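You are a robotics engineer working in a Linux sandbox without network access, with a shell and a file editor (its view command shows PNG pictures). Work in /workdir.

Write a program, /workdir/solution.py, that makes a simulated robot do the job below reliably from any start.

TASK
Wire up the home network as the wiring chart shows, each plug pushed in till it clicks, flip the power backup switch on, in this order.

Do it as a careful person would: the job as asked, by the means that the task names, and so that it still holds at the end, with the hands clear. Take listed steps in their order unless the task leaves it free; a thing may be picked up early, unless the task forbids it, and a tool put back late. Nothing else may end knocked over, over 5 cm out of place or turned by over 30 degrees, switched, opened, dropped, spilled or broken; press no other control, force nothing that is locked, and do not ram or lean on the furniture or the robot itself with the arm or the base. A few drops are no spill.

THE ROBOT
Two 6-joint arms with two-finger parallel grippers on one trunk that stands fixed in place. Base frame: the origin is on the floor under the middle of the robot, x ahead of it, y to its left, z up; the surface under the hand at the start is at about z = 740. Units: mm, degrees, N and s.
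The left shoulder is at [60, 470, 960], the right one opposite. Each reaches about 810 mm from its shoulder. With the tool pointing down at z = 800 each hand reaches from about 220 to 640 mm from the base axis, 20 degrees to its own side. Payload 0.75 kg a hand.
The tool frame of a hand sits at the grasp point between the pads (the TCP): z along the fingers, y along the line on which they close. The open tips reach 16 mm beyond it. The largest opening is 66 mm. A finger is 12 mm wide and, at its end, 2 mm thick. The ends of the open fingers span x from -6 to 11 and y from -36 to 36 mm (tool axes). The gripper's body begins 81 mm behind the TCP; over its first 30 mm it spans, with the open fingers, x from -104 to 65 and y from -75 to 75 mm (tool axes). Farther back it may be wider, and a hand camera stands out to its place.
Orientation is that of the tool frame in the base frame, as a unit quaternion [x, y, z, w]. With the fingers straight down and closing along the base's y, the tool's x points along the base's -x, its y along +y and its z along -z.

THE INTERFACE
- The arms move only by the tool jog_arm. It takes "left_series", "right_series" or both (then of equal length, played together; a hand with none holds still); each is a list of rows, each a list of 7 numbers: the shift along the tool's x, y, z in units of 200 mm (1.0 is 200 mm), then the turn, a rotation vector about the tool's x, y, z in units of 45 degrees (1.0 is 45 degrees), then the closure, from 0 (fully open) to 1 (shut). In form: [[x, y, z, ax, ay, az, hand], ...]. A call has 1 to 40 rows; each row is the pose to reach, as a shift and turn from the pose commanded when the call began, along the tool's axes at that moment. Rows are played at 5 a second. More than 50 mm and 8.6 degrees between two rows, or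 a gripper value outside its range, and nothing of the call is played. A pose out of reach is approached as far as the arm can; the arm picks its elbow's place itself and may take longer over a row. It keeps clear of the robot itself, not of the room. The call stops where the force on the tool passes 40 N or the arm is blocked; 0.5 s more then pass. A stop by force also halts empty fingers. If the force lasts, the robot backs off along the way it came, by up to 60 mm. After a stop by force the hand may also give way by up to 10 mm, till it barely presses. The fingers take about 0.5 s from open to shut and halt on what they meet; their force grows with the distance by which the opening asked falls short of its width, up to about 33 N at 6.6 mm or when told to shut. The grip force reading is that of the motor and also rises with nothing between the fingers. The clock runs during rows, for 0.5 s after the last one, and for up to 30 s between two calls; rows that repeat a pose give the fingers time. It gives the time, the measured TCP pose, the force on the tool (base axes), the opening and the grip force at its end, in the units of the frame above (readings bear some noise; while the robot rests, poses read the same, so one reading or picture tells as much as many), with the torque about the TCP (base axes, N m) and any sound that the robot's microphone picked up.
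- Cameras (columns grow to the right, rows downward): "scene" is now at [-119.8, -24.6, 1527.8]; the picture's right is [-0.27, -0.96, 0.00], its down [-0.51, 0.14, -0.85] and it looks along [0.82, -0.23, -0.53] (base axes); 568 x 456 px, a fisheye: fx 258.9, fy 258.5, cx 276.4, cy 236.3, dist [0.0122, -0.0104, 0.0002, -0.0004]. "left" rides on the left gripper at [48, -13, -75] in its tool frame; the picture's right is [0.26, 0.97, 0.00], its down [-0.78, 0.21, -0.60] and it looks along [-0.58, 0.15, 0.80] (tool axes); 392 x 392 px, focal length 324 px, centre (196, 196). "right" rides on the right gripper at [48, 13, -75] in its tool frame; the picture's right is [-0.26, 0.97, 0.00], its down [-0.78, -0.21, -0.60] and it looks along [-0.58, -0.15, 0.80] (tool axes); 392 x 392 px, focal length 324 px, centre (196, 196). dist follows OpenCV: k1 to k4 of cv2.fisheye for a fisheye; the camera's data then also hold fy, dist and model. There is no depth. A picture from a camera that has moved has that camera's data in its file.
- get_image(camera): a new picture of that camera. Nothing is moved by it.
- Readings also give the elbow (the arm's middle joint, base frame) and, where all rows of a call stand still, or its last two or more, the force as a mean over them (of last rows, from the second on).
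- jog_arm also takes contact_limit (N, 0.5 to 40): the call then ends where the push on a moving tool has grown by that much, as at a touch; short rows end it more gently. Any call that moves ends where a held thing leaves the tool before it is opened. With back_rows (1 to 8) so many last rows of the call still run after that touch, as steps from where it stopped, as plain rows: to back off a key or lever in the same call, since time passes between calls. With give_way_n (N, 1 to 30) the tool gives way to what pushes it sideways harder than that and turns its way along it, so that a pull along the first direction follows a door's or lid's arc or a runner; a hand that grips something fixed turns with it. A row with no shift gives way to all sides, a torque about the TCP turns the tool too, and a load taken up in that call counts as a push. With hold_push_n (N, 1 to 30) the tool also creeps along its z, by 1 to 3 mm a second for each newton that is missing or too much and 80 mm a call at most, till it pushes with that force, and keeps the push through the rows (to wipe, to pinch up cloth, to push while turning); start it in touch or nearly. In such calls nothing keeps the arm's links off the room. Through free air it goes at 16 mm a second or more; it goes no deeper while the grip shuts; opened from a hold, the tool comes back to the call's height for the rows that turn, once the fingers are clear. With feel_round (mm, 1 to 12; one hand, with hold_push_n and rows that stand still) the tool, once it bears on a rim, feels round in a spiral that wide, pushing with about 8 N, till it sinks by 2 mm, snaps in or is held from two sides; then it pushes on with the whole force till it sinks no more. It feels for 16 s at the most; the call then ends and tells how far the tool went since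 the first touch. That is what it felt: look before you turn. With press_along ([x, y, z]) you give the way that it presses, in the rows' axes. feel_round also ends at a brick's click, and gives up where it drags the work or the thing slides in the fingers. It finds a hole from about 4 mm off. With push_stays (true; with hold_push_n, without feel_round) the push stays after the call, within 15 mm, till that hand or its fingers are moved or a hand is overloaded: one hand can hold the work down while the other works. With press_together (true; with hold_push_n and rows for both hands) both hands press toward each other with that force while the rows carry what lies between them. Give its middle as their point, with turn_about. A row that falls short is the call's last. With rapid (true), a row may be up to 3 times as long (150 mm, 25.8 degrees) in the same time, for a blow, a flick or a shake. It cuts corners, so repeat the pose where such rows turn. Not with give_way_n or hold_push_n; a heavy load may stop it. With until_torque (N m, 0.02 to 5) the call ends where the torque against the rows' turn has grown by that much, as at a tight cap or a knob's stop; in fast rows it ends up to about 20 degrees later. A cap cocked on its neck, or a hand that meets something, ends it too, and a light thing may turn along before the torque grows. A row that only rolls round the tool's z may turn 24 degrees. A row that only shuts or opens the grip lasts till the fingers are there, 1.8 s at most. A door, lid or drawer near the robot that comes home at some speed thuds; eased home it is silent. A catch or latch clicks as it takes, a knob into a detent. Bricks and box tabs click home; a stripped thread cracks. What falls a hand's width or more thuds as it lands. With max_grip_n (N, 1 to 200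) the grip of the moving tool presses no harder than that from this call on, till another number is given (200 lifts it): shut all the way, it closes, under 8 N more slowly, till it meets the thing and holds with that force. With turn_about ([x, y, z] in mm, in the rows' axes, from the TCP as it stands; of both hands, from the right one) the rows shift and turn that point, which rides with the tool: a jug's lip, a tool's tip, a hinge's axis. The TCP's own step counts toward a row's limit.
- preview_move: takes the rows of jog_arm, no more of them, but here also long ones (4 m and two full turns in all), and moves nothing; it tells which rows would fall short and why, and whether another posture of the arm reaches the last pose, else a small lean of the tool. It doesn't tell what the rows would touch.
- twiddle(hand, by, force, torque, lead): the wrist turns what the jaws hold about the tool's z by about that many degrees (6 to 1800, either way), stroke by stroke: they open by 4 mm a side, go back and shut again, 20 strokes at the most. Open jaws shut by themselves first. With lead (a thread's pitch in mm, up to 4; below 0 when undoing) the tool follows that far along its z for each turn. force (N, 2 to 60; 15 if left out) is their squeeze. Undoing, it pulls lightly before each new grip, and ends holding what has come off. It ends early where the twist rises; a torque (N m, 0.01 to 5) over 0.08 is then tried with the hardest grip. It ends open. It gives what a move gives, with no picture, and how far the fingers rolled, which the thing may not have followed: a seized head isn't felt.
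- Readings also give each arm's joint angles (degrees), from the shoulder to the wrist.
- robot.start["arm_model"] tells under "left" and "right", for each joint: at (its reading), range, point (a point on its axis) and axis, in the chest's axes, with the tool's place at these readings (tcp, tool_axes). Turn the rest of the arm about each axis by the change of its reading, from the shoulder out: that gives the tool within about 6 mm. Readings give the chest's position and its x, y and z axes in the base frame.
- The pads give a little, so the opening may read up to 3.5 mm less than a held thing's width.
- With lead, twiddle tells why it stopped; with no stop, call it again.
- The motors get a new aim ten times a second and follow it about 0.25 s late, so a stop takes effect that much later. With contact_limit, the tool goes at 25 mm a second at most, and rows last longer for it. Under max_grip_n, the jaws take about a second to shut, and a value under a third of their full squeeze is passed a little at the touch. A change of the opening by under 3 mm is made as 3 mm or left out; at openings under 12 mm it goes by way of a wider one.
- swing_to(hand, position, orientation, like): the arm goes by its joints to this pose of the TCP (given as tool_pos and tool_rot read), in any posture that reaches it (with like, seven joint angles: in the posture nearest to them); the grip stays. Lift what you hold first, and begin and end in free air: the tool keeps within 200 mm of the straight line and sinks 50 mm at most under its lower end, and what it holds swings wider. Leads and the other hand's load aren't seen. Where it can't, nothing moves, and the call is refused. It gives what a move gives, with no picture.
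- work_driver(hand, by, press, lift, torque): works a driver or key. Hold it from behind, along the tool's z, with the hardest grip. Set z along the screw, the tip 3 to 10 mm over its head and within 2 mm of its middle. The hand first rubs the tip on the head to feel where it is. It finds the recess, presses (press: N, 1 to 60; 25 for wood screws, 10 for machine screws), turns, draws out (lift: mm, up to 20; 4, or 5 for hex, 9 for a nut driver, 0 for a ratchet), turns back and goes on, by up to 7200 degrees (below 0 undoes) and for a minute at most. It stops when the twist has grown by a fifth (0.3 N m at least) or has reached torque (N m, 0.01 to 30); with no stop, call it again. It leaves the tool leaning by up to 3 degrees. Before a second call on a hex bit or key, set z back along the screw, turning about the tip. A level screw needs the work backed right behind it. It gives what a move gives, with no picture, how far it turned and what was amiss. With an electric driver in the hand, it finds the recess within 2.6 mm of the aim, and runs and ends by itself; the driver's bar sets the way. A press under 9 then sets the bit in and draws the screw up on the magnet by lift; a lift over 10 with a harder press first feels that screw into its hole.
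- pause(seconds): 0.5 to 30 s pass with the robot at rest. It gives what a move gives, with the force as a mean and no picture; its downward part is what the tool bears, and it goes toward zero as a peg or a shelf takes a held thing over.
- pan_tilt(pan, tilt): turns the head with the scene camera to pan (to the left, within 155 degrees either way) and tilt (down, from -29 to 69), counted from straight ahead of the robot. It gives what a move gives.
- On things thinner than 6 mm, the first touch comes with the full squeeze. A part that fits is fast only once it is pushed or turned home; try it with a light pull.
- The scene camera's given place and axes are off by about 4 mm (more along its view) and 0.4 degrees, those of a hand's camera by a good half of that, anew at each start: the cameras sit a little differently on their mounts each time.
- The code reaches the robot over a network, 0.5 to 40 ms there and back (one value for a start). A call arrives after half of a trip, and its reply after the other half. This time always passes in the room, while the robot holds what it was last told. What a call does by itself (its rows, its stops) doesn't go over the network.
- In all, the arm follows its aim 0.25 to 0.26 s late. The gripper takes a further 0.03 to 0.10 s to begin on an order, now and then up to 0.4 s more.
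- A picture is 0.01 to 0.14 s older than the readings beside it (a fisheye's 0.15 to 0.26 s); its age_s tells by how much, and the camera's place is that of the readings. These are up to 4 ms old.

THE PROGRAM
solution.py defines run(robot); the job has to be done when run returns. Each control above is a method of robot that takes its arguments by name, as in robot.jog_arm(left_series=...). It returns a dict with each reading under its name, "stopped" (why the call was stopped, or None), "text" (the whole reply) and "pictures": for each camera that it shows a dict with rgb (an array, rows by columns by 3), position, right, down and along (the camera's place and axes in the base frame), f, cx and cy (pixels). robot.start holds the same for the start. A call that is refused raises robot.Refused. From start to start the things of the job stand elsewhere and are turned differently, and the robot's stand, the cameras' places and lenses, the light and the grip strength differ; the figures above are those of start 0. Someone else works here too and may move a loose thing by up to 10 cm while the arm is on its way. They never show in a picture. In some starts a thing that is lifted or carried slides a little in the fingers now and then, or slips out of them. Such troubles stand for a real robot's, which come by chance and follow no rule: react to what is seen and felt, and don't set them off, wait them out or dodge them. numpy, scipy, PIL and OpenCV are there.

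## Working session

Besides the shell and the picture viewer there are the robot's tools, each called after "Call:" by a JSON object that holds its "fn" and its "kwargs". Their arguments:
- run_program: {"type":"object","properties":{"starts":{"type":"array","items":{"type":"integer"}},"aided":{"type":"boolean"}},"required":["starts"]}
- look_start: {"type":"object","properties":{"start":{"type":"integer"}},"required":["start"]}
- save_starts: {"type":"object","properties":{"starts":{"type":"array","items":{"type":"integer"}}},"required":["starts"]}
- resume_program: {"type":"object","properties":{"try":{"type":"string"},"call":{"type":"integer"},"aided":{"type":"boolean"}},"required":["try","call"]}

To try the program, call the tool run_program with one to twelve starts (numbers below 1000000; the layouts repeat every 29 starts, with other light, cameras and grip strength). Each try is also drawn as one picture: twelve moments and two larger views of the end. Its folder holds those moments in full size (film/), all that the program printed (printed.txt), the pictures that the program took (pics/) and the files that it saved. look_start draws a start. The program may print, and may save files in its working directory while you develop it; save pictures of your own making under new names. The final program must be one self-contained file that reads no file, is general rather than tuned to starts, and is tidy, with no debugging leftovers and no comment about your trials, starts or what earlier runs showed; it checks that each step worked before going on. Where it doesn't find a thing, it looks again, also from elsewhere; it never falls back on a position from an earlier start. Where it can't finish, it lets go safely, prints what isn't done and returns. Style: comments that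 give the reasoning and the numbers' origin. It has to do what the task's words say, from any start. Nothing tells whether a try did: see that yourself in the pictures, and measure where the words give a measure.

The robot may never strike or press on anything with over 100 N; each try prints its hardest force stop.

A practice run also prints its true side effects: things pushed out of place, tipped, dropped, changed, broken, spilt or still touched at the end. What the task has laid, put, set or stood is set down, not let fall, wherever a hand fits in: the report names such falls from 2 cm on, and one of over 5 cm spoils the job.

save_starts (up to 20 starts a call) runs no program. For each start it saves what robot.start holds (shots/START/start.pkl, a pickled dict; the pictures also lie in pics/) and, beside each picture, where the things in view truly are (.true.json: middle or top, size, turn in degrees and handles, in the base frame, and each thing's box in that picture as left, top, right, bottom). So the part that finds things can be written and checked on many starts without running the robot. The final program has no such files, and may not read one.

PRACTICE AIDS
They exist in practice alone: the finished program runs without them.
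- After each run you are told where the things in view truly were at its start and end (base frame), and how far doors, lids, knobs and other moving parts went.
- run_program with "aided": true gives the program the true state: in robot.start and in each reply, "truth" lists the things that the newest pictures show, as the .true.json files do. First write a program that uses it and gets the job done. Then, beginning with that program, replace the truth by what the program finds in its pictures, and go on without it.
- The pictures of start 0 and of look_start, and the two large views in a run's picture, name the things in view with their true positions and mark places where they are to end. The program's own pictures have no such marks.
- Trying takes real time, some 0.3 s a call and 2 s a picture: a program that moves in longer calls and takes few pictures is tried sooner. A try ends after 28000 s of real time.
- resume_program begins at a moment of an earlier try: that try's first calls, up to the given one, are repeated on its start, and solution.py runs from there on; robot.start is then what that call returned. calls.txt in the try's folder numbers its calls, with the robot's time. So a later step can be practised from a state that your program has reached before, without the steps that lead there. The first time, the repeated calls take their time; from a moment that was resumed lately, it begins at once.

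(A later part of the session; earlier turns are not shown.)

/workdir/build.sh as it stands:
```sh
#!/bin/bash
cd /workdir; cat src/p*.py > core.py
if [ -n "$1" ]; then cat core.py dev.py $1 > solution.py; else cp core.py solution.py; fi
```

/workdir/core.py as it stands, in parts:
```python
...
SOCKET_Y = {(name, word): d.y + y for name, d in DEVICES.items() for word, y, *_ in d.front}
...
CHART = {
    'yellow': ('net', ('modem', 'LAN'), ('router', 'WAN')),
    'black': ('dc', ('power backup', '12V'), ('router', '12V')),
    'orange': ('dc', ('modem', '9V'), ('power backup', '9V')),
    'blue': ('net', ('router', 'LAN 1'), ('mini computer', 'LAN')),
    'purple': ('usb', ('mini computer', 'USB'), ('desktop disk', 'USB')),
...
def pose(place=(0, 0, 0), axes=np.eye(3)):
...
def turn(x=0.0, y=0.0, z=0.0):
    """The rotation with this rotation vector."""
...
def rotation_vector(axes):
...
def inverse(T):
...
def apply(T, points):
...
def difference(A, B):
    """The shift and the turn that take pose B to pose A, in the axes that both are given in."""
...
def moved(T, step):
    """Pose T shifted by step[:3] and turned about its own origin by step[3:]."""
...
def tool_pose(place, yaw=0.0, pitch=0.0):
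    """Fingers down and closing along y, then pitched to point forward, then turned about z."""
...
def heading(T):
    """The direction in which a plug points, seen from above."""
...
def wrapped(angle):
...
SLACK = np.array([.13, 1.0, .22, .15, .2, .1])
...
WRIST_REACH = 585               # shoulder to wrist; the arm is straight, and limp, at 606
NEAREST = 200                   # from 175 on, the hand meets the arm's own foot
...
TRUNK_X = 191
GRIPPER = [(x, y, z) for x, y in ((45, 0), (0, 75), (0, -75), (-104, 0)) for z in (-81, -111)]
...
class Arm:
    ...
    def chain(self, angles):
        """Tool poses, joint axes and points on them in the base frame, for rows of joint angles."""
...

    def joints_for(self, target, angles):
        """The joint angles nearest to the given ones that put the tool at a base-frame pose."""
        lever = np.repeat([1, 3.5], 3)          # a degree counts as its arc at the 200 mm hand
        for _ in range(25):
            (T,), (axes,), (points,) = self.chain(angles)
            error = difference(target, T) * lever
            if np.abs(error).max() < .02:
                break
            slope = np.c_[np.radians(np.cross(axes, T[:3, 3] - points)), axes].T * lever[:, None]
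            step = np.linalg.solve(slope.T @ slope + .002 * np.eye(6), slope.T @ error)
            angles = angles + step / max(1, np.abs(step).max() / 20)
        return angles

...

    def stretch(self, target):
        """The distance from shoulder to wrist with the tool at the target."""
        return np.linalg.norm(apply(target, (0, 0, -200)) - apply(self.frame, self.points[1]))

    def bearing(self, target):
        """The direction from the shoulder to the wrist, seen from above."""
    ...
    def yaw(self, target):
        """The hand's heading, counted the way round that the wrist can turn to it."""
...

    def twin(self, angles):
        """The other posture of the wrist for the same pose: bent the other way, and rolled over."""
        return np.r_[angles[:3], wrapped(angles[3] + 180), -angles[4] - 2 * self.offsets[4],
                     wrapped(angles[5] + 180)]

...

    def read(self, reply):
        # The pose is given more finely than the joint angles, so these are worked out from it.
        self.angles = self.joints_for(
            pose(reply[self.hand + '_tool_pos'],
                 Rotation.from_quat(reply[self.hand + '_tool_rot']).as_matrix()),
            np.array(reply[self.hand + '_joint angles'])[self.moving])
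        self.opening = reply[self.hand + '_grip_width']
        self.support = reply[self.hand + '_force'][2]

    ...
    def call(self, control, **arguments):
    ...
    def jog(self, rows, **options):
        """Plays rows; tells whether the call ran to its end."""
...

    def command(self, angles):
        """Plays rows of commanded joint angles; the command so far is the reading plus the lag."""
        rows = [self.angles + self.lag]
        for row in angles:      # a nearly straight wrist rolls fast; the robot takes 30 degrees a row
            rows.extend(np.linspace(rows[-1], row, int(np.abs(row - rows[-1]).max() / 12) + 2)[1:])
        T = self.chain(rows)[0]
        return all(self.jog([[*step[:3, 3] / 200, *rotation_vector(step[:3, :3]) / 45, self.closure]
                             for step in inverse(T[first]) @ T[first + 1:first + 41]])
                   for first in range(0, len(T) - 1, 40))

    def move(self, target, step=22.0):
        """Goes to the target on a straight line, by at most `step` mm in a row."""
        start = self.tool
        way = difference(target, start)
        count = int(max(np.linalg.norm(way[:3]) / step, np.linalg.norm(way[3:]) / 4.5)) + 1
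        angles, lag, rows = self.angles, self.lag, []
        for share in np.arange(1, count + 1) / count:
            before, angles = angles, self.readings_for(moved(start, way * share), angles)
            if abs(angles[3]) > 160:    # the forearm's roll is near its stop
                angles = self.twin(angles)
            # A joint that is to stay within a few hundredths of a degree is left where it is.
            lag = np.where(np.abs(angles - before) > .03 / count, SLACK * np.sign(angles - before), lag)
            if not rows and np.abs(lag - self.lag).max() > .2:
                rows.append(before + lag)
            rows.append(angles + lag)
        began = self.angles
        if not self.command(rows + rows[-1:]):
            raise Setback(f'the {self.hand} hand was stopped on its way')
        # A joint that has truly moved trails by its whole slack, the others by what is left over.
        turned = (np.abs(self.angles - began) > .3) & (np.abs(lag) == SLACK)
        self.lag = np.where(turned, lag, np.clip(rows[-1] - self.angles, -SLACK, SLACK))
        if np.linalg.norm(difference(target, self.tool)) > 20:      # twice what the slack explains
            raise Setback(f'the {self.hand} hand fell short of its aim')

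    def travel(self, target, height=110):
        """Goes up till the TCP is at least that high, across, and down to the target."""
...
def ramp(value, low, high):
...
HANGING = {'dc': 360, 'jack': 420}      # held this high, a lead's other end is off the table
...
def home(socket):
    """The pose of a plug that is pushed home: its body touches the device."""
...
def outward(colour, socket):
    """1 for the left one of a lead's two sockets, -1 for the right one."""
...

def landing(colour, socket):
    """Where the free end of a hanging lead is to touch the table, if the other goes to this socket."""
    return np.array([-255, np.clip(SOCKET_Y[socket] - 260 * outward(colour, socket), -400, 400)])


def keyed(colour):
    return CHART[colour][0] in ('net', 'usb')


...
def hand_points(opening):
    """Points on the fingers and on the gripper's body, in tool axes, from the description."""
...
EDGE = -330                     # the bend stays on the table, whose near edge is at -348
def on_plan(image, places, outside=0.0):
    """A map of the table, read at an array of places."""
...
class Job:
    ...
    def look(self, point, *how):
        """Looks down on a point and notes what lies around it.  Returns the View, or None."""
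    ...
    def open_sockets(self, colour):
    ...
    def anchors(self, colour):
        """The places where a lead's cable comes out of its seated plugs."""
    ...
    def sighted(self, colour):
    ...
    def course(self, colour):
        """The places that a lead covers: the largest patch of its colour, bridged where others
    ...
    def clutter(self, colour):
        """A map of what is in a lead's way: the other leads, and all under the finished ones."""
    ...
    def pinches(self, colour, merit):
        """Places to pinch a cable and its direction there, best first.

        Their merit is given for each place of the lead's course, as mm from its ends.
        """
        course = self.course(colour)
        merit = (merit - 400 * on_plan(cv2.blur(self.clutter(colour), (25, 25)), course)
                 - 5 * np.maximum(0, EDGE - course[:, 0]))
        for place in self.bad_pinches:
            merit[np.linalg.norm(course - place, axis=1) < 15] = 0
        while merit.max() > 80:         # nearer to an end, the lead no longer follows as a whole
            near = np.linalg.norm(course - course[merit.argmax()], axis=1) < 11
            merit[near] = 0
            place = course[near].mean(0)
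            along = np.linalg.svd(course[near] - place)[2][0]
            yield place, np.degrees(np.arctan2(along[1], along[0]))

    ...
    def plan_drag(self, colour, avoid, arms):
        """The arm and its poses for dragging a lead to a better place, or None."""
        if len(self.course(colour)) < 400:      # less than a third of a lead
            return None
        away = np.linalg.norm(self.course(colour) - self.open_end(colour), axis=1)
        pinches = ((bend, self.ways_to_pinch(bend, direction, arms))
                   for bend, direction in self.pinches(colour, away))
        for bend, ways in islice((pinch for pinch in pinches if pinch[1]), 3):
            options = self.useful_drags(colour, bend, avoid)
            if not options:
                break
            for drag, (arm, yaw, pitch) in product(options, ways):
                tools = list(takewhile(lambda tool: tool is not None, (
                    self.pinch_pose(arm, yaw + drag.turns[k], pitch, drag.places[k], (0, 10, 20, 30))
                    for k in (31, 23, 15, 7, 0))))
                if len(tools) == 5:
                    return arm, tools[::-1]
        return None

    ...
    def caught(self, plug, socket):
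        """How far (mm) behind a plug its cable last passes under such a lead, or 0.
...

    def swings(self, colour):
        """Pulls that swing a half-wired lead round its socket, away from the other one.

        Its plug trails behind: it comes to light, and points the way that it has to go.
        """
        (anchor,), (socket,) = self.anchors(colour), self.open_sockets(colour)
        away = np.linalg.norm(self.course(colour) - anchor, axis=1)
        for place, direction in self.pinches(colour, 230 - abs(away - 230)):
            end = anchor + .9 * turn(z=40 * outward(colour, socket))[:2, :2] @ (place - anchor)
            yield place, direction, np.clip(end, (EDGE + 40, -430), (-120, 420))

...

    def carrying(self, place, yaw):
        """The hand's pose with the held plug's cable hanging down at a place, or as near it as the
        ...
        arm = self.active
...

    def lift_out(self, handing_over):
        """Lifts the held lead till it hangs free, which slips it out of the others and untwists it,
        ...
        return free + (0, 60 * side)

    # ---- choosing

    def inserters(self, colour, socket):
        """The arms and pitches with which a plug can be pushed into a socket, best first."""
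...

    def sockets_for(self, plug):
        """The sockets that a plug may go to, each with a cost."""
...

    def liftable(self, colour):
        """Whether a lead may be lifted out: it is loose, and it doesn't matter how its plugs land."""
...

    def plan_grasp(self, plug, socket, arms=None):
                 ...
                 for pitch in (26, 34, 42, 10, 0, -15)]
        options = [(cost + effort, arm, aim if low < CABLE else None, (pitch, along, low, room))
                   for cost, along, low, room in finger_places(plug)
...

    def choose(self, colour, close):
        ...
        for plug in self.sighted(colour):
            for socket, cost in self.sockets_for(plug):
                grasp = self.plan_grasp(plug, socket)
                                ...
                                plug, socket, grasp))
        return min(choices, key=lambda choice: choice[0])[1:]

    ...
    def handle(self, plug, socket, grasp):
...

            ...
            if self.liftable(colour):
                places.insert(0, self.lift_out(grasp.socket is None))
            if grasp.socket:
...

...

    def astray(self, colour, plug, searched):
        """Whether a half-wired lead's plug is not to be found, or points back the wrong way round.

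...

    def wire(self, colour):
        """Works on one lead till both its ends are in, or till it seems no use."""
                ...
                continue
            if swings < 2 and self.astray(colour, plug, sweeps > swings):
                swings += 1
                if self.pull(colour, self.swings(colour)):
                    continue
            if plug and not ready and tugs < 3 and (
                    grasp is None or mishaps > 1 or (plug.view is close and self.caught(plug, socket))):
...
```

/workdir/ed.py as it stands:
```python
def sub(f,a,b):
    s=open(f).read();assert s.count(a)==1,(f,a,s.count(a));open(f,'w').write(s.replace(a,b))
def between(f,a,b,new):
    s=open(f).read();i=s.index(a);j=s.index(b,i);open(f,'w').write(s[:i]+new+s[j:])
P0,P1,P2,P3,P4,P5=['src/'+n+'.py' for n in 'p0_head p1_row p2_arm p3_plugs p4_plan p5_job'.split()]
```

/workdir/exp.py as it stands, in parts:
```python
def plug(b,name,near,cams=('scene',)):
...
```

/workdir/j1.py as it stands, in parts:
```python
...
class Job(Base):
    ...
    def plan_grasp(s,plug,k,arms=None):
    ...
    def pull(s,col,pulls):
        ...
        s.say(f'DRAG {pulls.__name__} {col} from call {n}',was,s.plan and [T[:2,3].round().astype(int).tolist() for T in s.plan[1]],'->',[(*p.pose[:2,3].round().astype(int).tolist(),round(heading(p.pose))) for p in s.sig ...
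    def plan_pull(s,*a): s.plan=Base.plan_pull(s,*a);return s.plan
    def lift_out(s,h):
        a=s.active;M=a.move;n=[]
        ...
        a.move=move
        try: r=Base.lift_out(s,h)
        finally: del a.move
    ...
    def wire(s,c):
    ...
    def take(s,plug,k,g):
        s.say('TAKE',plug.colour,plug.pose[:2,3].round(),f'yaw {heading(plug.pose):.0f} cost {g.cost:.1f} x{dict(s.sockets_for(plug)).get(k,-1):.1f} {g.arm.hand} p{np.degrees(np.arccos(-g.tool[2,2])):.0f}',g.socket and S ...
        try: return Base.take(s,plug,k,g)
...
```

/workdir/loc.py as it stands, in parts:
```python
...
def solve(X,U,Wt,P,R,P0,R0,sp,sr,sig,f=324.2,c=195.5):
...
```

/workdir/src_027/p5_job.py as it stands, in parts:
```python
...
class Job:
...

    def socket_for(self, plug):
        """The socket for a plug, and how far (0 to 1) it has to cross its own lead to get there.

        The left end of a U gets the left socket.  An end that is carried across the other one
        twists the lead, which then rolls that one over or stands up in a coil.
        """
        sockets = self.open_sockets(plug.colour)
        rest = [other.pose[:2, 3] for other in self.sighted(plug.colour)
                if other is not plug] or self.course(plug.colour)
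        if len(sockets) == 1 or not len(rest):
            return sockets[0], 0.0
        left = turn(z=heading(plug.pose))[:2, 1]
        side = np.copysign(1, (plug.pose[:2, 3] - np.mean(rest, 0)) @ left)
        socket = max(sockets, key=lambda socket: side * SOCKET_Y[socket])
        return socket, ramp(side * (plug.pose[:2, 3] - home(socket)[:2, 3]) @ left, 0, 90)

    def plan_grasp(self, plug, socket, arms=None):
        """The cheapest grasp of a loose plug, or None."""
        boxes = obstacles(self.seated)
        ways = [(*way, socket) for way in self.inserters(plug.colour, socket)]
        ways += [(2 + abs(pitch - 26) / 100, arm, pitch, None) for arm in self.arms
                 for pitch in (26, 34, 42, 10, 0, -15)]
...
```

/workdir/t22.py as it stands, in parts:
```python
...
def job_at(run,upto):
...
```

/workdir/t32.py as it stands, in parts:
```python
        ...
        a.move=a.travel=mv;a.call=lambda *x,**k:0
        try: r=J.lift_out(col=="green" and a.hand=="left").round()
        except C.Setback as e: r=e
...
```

View /workdir/v/a.png

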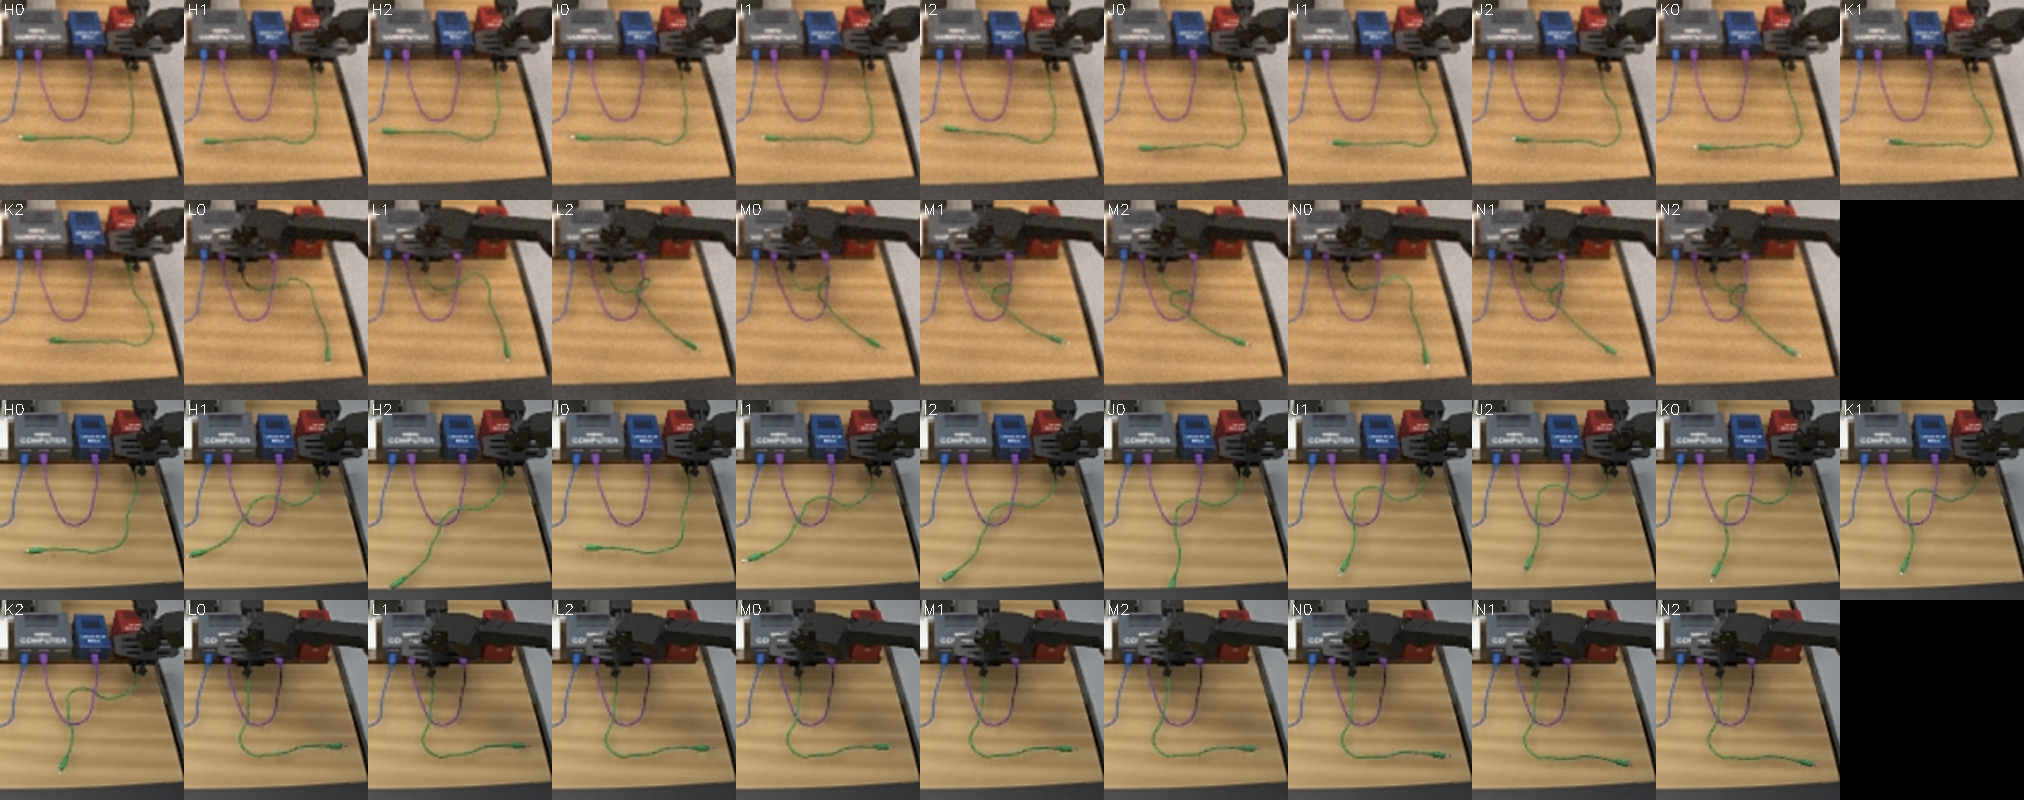

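```bash
cd /workdir && cat > e_a.py <<'EOF'
from ed import *
# --- kinematics
between(P2,'    def joints_for(self','    def stretch(self','''    def joints_for(self, target, angles, free=6):
        """The joint angles nearest to the given ones that put the tool at a base-frame pose.

        If only the first three joints are free, they put it at that pose's place.
        """
        lever = np.repeat([1, 3.5], 3)          # a degree counts as its arc at the 200 mm hand
        for _ in range(25):
            (T,), (axes,), (points,) = self.chain(angles)
            error = (difference(target, T) * lever)[:free]
            if np.abs(error).max() < .02:
                break
            slope = np.c_[np.radians(np.cross(axes, T[:3, 3] - points)), axes] * lever
            slope = slope[:free, :free]
            step = np.linalg.solve(slope @ slope.T + .002 * np.eye(free), slope @ error)
            angles = angles + np.pad(step, (0, 6 - free)) / max(1, np.abs(step).max() / 20)
        return angles

    def readings_for(self, target, angles, free=6):
        target = inverse(self.frame) @ target
        return self.joints_for(target, angles + self.offsets, free) - self.offsets

''')
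between(P2,'    def twin(self','    def read(self','''    def posture(self, target):
        """The joint angles for a pose, of the wrist's two postures the one that is bent forward."""
        inward = -self.side * self.bearing(target)
        guess = np.array([inward, 0, 80, 0, 95, inward + self.side * self.yaw(target)])
        angles = self.readings_for(target, guess)
        if angles[4] + self.offsets[4] < 0:
            angles[3:] = angles[3] + 180, -angles[4] - 2 * self.offsets[4], angles[5] + 180
        return wrapped(angles)

    def within_limits(self, angles):
        return np.all((angles > self.limits[:, 0] + 4) & (angles < self.limits[:, 1] - 4))

    def reaches(self, target, stretch=WRIST_REACH):
        if not NEAREST < self.stretch(target) < stretch:
            return False
        angles = self.posture(target)
        # The hand's bend from the forearm.  To pitch up beyond the straight wrist, the forearm has
        # to roll round that singular posture, and it needs some degrees to the side for that.
        roll = np.radians(angles[3])
        down, aside = (angles[4] + self.offsets[4]) * np.array([np.cos(roll), abs(np.sin(roll))])
        return ((down > 6 or aside > max(6, -down)) and self.within_limits(angles)
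                and apply(self.chain(angles)[0][0], GRIPPER)[:, 0].min() > TRUNK_X)

    def path(self, target, step):
        """Joint angles along the straight line to the target, at most `step` mm apart.

        Where the wrist would straighten or meet a stop on the way, its joints turn evenly instead.
        """
        start = self.tool
        way = difference(target, start)
        count = int(max(np.linalg.norm(way[:3]) / step, np.linalg.norm(way[3:]) / 4.5)) + 1
        poses = [moved(start, way * share) for share in np.arange(1, count + 1) / count]
        path = [self.angles]
        for T in poses:
            path.append(self.readings_for(T, path[-1]))
        if all(angles[4] + self.offsets[4] > 4 and self.within_limits(angles) for angles in path[1:]):
            return path
        guesses = np.linspace(self.angles, self.posture(target), count + 1)[1:]
        return path[:1] + [self.readings_for(T, guess, 3) for T, guess in zip(poses, guesses)]

''')
between(P2,'    def command(self','        began = self.angles','''    def command(self, angles):
        """Plays rows of commanded joint angles; the command so far is the reading plus the lag."""
        rows = np.vstack([self.angles + self.lag, angles])
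        while True:     # a row may be 50 mm and 8.6 degrees long, and turn a joint by 30 degrees
            T = self.chain(rows)[0]
            steps = np.array([difference(after, before) for before, after in zip(T, T[1:])])
            long = np.flatnonzero((np.linalg.norm(steps.reshape(-1, 2, 3), axis=2) > (45, 8)).any(1)
                                  | (np.abs(np.diff(rows, axis=0)).max(1) > 15))
            if not len(long):
                break
            rows = np.insert(rows, long + 1, (rows[long] + rows[long + 1]) / 2, axis=0)
        return all(self.jog([[*step[:3, 3] / 200, *rotation_vector(step[:3, :3]) / 45, self.closure]
                             for step in inverse(T[first]) @ T[first + 1:first + 41]])
                   for first in range(0, len(T) - 1, 40))

    def move(self, target, step=22.0):
        """Goes to the target on a straight line, by at most `step` mm in a row."""
        path, lag, rows = self.path(target, step), self.lag, []
        for before, angles in zip(path, path[1:]):
            # A joint that is to stay within a few hundredths of a degree is left where it is.
            turns = np.abs(angles - before) > .03 / (len(path) - 1)
            lag = np.where(turns, SLACK * np.sign(angles - before), lag)
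            if not rows and np.abs(lag - self.lag).max() > .2:
                rows.append(before + lag)
            rows.append(angles + lag)
''')
# --- lift-out
between(P5,'    def lift_out(self','    # ---- choosing','''    def lift_out(self):
        """Lifts the held lead till it hangs free, which slips it out of the others and untwists it,
        and lays it out behind the finished ones.  Returns where its free end is to be expected."""
        arm, (colour, held, _, socket, origin) = self.active, self.held
        height, side, end = HANGING[CHART[colour][0]], outward(colour, socket), SOCKET_Y[socket]
        if arm not in (way[1] for way in self.inserters(colour, socket)):
            side, end = -arm.side, self.middle - 150 * arm.side     # toward the other arm
        arm.travel(self.carrying((-240, origin[1, 3], height), 0), 70)
        arm.move(self.carrying((-270, np.clip(end - 290 * side, -400, 400), height), 70 * side))
        arm.call('pause', seconds=3)    # the lead swings by 80 mm, and comes to rest in that time
        # Going aside about as fast as down, the hand lays the cable out without a coil.
        arm.move(self.carrying((-170, end - 30 * side, 75), 60 * side))
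        self.held = self.held._replace(origin=arm.tool @ held)
        return landing(end, side)

''')
between(P4,'def landing(','def keyed(','''def landing(end, side):
    """Where a lead's free end comes to lie when the other one has been taken to y = end."""
    return np.array([-200, end - 190 * side])


''')
between(P5,'    def sockets_for(self','    def liftable','''    def socket_for(self, plug):
        """The socket that a plug is to go to, and what that costs."""
        colour, sockets = plug.colour, self.open_sockets(plug.colour)
        rest = [other.pose[:2, 3] for other in self.sighted(colour)
                if other is not plug] or self.course(colour)
        if len(sockets) == 1 or not len(rest):
            return sockets[0], 3 * bool(self.caught(plug, sockets[0]))
        # A lead keeps the bend of its U, so the left end gets the left socket.  Otherwise the lead
        # is twisted, and then it rolls the other plug over or stands up in a coil.
        left = turn(z=heading(plug.pose))[:2, 1]
        side = np.copysign(1, (plug.pose[:2, 3] - np.mean(rest, 0)) @ left)
        socket = sockets[int(side < 0)]
        if CHART[colour][0] == 'jack':  # this lead is limp, and has no room beside the speaker
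            return sockets[1], .5 * (side > 0)
        if self.liftable(colour):
            crowding = cv2.blur(self.clutter(colour), (101, 101))
            return socket, 5 * on_plan(crowding, landing(SOCKET_Y[socket], side))[0]
        crossing = ramp(side * (plug.pose[:2, 3] - home(socket)[:2, 3]) @ left, 0, 90)
        return socket, 12 * crossing + 3 * bool(self.caught(plug, socket))

''')
between(P5,'''            for socket, cost in self.sockets_for(plug):''','''        return min(choices''','''            socket, cost = self.socket_for(plug)
            grasp = self.plan_grasp(plug, socket)
            # A plug in the close view needs no second look.
            cost += (grasp.cost if grasp else 50) - .6 * (plug.view is close)
            choices.append((cost, plug, socket, grasp))
''')
sub(P5,'self.lift_out(grasp.socket is None))','self.lift_out())')
sub(P5,'''        options = [(cost + effort, arm,''','''        # Right under a seated plug's cable, the fingers would push on that and loosen the plug.
        risk = 4 * any(plug.pose[0, 3] > -85 and abs(plug.pose[1, 3] - SOCKET_Y[taken]) < 22
                       for taken in self.seated)
        options = [(risk + cost + effort, arm,''')
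between(P5,'    def astray(self','    def wire(self','')
sub(P5,'''            if swings < 2 and self.astray(colour, plug, sweeps > swings):
                swings += 1
                if self.pull(colour, self.swings(colour)):
                    continue
''','''            if plug is None and self.anchors(colour) and swings < sweeps:
                swings += 1
                if self.swing(colour):
                    continue
''')
between(P5,'    def swings(self','    def plan_pull','''    def swings(self, colour):
        """Pulls that swing a half-wired lead round its socket, so that its plug trails behind."""
        (anchor,), (socket,) = self.anchors(colour), self.open_sockets(colour)
        away = np.linalg.norm(self.course(colour) - anchor, axis=1)
        # Nearer to the socket than 230 mm, the cable may be off the table.
        for place, direction in self.pinches(colour, 230 - abs(away - 230)):
            end = anchor + .9 * turn(z=40 * outward(colour, socket))[:2, :2] @ (place - anchor)
            yield place, direction, np.clip(end, (EDGE + 40, -400), (-120, 400))

''')
sub(P5,'''    def carrying(self''','''    def swing(self, colour):
        """Brings a plug to light that is hidden or hangs over the table's edge."""
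        for place, _, _ in islice(self.swings(colour), 1):
            self.look((*place, 0), 220)
        return self.pull(colour, self.swings(colour))

    def carrying(self''')
sub(P5,'''        course = self.course(colour)
        merit = (merit -''','''        course = self.course(colour)
        if len(course) < 400:           # less than a third of a lead
            return
        merit = (merit -''')
sub(P5,'''        if len(self.course(colour)) < 400:      # less than a third of a lead
            return None
        away =''','''        if not len(self.course(colour)):
            return None
        away =''')
s=open('j1.py').read()
s=s.replace("def lift_out(s,h):","def lift_out(s):").replace("Base.lift_out(s,h)","Base.lift_out(s)").replace("x{dict(s.sockets_for(plug)).get(k,-1):.1f}","x{s.socket_for(plug)[1]:.1f}")
open('j1.py','w').write(s)
EOF
python e_a.py && ./build.sh j1.py && sed -i 's/J.lift_out(col=="green" and a.hand=="left")/J.lift_out()/' t32.py && python t32.py && cat > t36.py <<'EOF'
from t22 import *
import time
# random pairs of reachable poses: does the path stay sane?
J=job_at('027_start9',100);rng=np.random.default_rng(0);n=fb=0;worst=[]
for a in J.arms:
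    P=[]
    while len(P)<300:
        T=C.tool_pose((rng.uniform(-320,-40),J.middle+a.side*rng.uniform(-300,550),rng.choice([90,110,250,380])),rng.uniform(-180,180)*rng.choice([.3,1]),rng.uniform(-20,62))
        if a.reaches(T): P.append(T)
    for A,B in zip(P,P[1:]):
        a.angles=a.posture(A);path=np.array(a.path(B,22));T=a.frame@a.chain(path+a.offsets)[0];n+=1
        line=np.linspace(A[:3,3],B[:3,3],len(path));dev=np.linalg.norm(T[:,:3,3]-line,axis=1).max()
        low=min(C.apply(t,C.hand_points(20))[:,2].min() for t in T)
        worst.append((round(dev),round(np.abs(C.difference(B,T[-1])).max(),1),round((path[:,4]+a.offsets[4]).min()),bool(a.within_limits(path)),round(low),round(np.abs(np.diff(path,axis=0)).max())))
W=np.array(worst,float);print(n,'dev>5',(W[:,0]>5).sum(),W[:,0].max(),'miss',(W[:,1]>1).sum(),'bend',W[:,2].min(),'limits',(W[:,3]==0).sum(),'low',np.sort(W[:,4])[:8],'jump',np.sort(W[:,5])[-8:])
EOF
python t36.py
```

```text
15 black 135 left [(-160, 330, 0, 0), (-220, -30, 0, 40), (-130, 174, 60, 0)] [-200  -55]
15 black 66 left [(-160, 330, 0, 0), (-243, 281, -70, 0), (-130, 27, -60, 0)] [-200  256]
15 orange 256 left [(-190, 0, 0, 40), (-220, -34, 0, 40), (-130, 295, 60, 0)] [-200   66]
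15 orange 185 left [(-190, 0, 0, 40), (-243, 325, -70, 0), (-130, 146, -60, 0)] [-200  375]
15 green -219 left [(-190, 20, 0, 40), (-243, 80, -70, 0), (-127, -130, -30, 40)] [-200.   55.]
15 green -219 right [(-175, -80, 0, 20), (-243, -325, 70, 0), (-130, -180, 60, 0)] [-200 -409]
15 green -392.5 left [(-190, 20, 0, 40), (-243, 80, -70, 0), (-127, -130, -30, 40)] [-200.   55.]
15 green -392.5 right [(-175, -80, 0, 20), (-204, -148, -35, 0), (-130, -432, -60, 0)] [-200. -202.]
-85 black 135 left [(-160, 330, 0, 0), (-220, -130, 0, 40), (-130, 174, 60, 0)] [-200  -55]
-85 black 66 left [(-160, 330, 0, 0), (-243, 281, -70, 0), (-130, 27, -60, 0)] [-200  256]
-85 orange 256 left [(-160, 0, 0, 0), (-204, 12, 35, 0), (-130, 295, 60, 0)] [-200   66]
-85 orange 185 left [(-160, 0, 0, 0), (-243, 325, -70, 0), (-130, 146, -60, 0)] [-200  375]
-85 green -219 left [(-190, -80, 0, 40), (-243, -20, -70, 0), (-127, -230, -30, 40)] [-200.  -45.]
-85 green -219 right [(-190, -80, 0, 40), (-243, -325, 70, 0), (-130, -180, 60, 0)] [-200 -409]
-85 green -392.5 left [(-190, -80, 0, 40), (-243, -20, -70, 0), (-127, -230, -30, 40)] [-200.  -45.]
-85 green -392.5 right [(-190, -80, 0, 40), (-220, -102, 0, 40), (-130, -432, -60, 0)] [-200. -202.]
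-185 black 135 left [(-160, 330, 0, 0), (-205, -155, 0, 20), (-130, 174, 60, 0)] [-200  -55]
-185 black 66 left [(-160, 330, 0, 0), (-243, 281, -70, 0), (-130, 27, -60, 0)] [-200  256]
-185 orange 256 left [(-160, 0, 0, 0), (-243, 41, 70, 0), (-130, 295, 60, 0)] [-200   66]
-185 orange 185 left [(-160, 0, 0, 0), (-243, 325, -70, 0), (-130, 146, -60, 0)] [-200  375]
-185 green -219 left [(-175, -80, 0, 20), (-243, -120, -70, 0), (-127, -330, -30, 40)] [-200. -145.]
-185 green -219 right [(-190, -180, 0, 40), (-243, -325, 70, 0), (-130, -180, 60, 0)] [-200 -409]
-185 green -392.5 left [(-175, -80, 0, 20), (-243, -120, -70, 0), (-127, -330, -30, 40)] [-200. -145.]
-185 green -392.5 right [(-190, -180, 0, 40), (-220, -178, 0, 40), (-130, -432, -60, 0)] [-200. -202.]
598 dev>5 0 0.0 miss 0 bend 8.0 limits 0 low [51. 67. 69. 70. 70. 70. 70. 70.] jump [35. 38. 38. 39. 41. 44. 56. 81.]
```

```bash
cd /workdir && ls && wc -l src/*.py solution.py && cat build.sh && cat j1.py && cat tr.py
```

```text
E.pkl
ba.py
ba2.pkl
ba2.py
ba3.py
base.py
boot.pkl
boot.py
build.sh
col.pkl
core.py
data.py
dev.py
e0.py
e1.py
e2.py
e3.py
e4.py
e5.py
e6.py
e7.py
e8.py
e_a.py
ed.py
exp.py
fing.pkl
fing.py
fing2.py
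j1.py
j2.py
j3.py
j4.py
kfit.py
kfit2.py
kin.py
l1.txt
l2.txt
lag.pkl
lag.py
loc.py
loc1.py
model.pkl
mos.py
pics
plot.py
poses.pkl
runs
sfm.py
sfm0.pkl
sfm1.pkl
shots
solution.py
src
src_019
src_020
src_022
src_026
src_027
src_028
start0
t1.py
t10.py
t11.py
t12.py
t13.py
t14.py
t15.py
t16.py
t17.py
t18.py
t19.py
t2.py
t20.py
t21.py
t22.py
t23.py
t24.py
t25.py
t26.py
t27.py
t28.py
t29.py
t3.py
t30.py
t31.py
t32.py
t33.py
t34.py
t35.py
t36.py
t4.py
t5.py
t6.py
t7.py
t8.py
t9.py
tools.py
tr.py
v
vec.py
   172 src/p0_head.py
   288 src/p1_row.py
   350 src/p2_arm.py
   266 src/p3_plugs.py
   173 src/p4_plan.py
   907 src/p5_job.py
  2259 solution.py
  4415 total
#!/bin/bash
cd /workdir; cat src/p*.py > core.py
if [ -n "$1" ]; then cat core.py dev.py $1 > solution.py; else cp core.py solution.py; fi
import sys
def ypr(P): return Rotation.from_matrix(P[:3,:3]).as_euler('ZYX',degrees=True).round().astype(int)
Base=Job
FILM=False
ONLY=tuple(CHART)
class Job(Base):
    def __init__(s,r): Base.__init__(s,r);s.out=open('trace.txt','w')
    def say(s,*a): print(f"[{len(s.robot.log)-1}]",*a,file=s.out,flush=True)
    def err(s,col,P):
        r=[r for n,k,r in s.robot.log if n=='get_image'][-1];c=apply(P,((shape_of(col).nose-10)/2,0,0))
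        T=[t for t in r.get('truth',[]) if t['name'].startswith(col) and t['name'].endswith('plug') and np.linalg.norm(t['centre']-ORIGIN-c)<25]
        if not T: return None
        t=min(T,key=lambda t:np.linalg.norm(t['centre']-ORIGIN-c));return np.r_[turn(z=-heading(P))@(c-(t['centre']-ORIGIN)),ypr(P)[1]-(90-t['tilt'])].round(1)
    def observe(s,*a,**k):
        v=Base.observe(s,*a,**k);a=s.active;r=s.robot.log[-1][2]
        s.robot.notes.append(dict(call=len(s.robot.log)-1,tag=sys._getframe(1).f_code.co_name,hand=a.hand,rgb=r['pictures'][a.hand]['rgb'],camera=a.camera,tool=a.tool,mount=a.mount,free=v.known,opening=a.opening,truth=r.get('truth'),origin=ORIGIN,held=s.held and tuple(s.held),seated=dict(s.seated)))
        return v
    def plan_grasp(s,plug,k,arms=None):
        g=Base.plan_grasp(s,plug,k,arms)
        if arms: s.say('  lies',ypr(plug.pose),'err',s.err(plug.colour,plug.pose),g and (g.socket,round(g.opening)))
        return g
    def found(s): s.say('  found',[(p.colour[:3],*p.pose[:2,3].round().astype(int).tolist()) for p in s.loose])
    def survey(s): s.say('SWEEP 0');Base.survey(s);s.found()
    def sweep(s,col,c): s.say('SWEEP',col,c);Base.sweep(s,col,c);s.found()
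    def draw_out(s,col,avoid):
        s.plan=None;n=len(s.robot.log)
        try: r=Base.draw_out(s,col,avoid)
        except Setback as e: s.say('DRAG',col,'SETBACK',e);raise
        if r: s.say(f'DRAG {col} from call {n}',s.plan[0].hand,'off' if avoid.any() else '',[(*T[:2,3].round().astype(int).tolist(),round(s.plan[0].yaw(T))) for T in (s.plan[1][0],s.plan[1][1],s.plan[1][-1])],'->',[(*p.pose[:2,3].round().astype(int).tolist(),round(heading(p.pose))) for p in s.sighted(col)])
        return r
    def drag(s,*a):
        try: return Base.drag(s,*a)
        except Setback as e: s.say('DRAG  SETBACK',e);raise
    def pull(s,col,pulls):
        n=len(s.robot.log);s.plan=None;was=[(*p.pose[:2,3].round().astype(int).tolist(),round(heading(p.pose))) for p in s.sighted(col)];r=Base.pull(s,col,pulls)
        s.say(f'DRAG {pulls.__name__} {col} from call {n}',was,s.plan and [T[:2,3].round().astype(int).tolist() for T in s.plan[1]],'->',[(*p.pose[:2,3].round().astype(int).tolist(),round(heading(p.pose))) for p in s.sighted(col)]);return r
    def plan_pull(s,*a): s.plan=Base.plan_pull(s,*a);return s.plan
    def lift_out(s):
        a=s.active;M=a.move;n=[]
        def move(T,*k,**kw):
            M(T,*k,**kw);P=T@s.held[1]
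            n.append((*P[:2,3].round().astype(int).tolist(),*ypr(P)[:2].tolist()))
            if FILM and P[2,3]>70: cv2.imwrite(f'lift_{len(s.robot.log):04}.png',s.robot.get_image(camera='scene')['pictures']['scene']['rgb'][...,::-1])
        a.move=move
        try: r=Base.lift_out(s)
        finally: del a.move
        s.say('  lay LIFT',*n[-2:],r.round());return r
    def wire(s,c):
        if c in ONLY: Base.wire(s,c)
    def plan_drag(s,*a): s.plan=Base.plan_drag(s,*a);return s.plan
    def take(s,plug,k,g):
        s.say('TAKE',plug.colour,plug.pose[:2,3].round(),f'yaw {heading(plug.pose):.0f} cost {g.cost:.1f} x{s.socket_for(plug)[1]:.1f} {g.arm.hand} p{np.degrees(np.arccos(-g.tool[2,2])):.0f}',g.socket and SOCKET_Y[g.socket],'room',plug.room.min(1),'cov',plug.covered.sum(),'end',3-len(s.open_sockets(plug.colour)))
        try: return Base.take(s,plug,k,g)
        except Setback as e: s.say('  SETBACK',e);raise
    def check_grip(s):
        try: Base.check_grip(s)
        finally:
            if s.holding(): s.say(f'  held w{s.active.opening:.1f} d',difference(inverse(s.held.gripped)@s.held[1],pose())[[0,1,2,4,5]].round(1),'err',s.err(s.held[0],s.active.tool@s.held[1]))
    def plug_in(s):
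        try: return Base.plug_in(s)
        except Setback as e: s.say('  SETBACK',e);raise
    def push(s,*a):
        a0=s.active;P=a0.press;log=[]
        def press(t,sl,f,p): log.append((f[0],ypr(t@s.held[1])[1]));return P(t,sl,f,p)
        a0.press=press
        try: r=Base.push(s,*a)
        finally: del a0.press
        s.say('  push',r[0],a[0],r[1] if r[1] is None else r[1].round(1),f"x {(s.active.tool@s.held[1])[0,3]+14:.1f}",*( [f'F{max(log)[0]:.0f}',f'tilt{log[-1][1]}'] if log else []));return r
    def lay_down(s,spot):
        s.say('  lay',spot[:2,3],round(heading(spot)));return Base.lay_down(s,spot)
    def inspect(s):
        global fit_seated
        F=fit_seated;log=[]
        def f(c,v,p):
            r=F(c,v,p);log.append(f'{c[:2]}{r[0][0,3]+14:.1f}/{r[1]:.2f}');return r
        fit_seated=f;pop=s.popped()
        try: Base.inspect(s)
        finally: fit_seated=F;s.say('CHECK','pop' if pop else '',*log,len(s.seated))
    def switch_is_on(s):
        r=Base.switch_is_on(s);s.say('SWITCH',r,s.active.heard[-20:]);return r
run=wrap(run)
import sys,glob,re
# compact trace: one line per TAKE; -a shows all, else only the troubled ones
allf='-a' in sys.argv
for pat in [a for a in sys.argv[1:] if a!='-a']:
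  for d in sorted(glob.glob(f'/workdir/runs/{pat}*'),key=lambda d:int(d.split('start')[-1])):
    if '_start' in pat and not d.endswith(pat): continue
    try: L=open(d+'/trace.txt').read().splitlines()
    except OSError: continue
    rows=[]
    for l in L:
        l=re.sub(r'\s+',' ',l).replace('[ ','[').replace('. ',' ').replace('.]',']');k,_,r=l.partition(' ')
        if r.startswith('TAKE'): rows.append(k+re.sub(r' cost \S+','',r[4:]))
        elif r.startswith(('SWEEP','CHECK','SWITCH','DRAG')): rows.append(k+' '+r)
        elif r.startswith('found'): rows[-1]+=' n=%d'%r.count('(')
        elif r.startswith('lies'): rows[-1]+=' '+r.split(' err')[0][5:]
        elif r.startswith('push'): rows[-1]+=' '+{'home':'H','missed':'m','stuck':'s','blocked':'b'}[r.split()[1]]
        elif r.startswith('SETBACK'): rows[-1]+=' !'+r[12:40]
        elif r.startswith('lay'): rows[-1]+=' '+r
    print(d.split('/')[-1],L[-1].split()[0],'H',sum(' H' in r for r in rows),'m',sum(r.count(' m ') for r in rows),'b',sum(r.count(' b ') for r in rows))
    for r in rows:
        if allf or not (re.search(r'\]( b)*( m)?( b)* H$',r) or 'SWEEP 0 n=12' in r or r.endswith(' ok')): print('  ',r)
```

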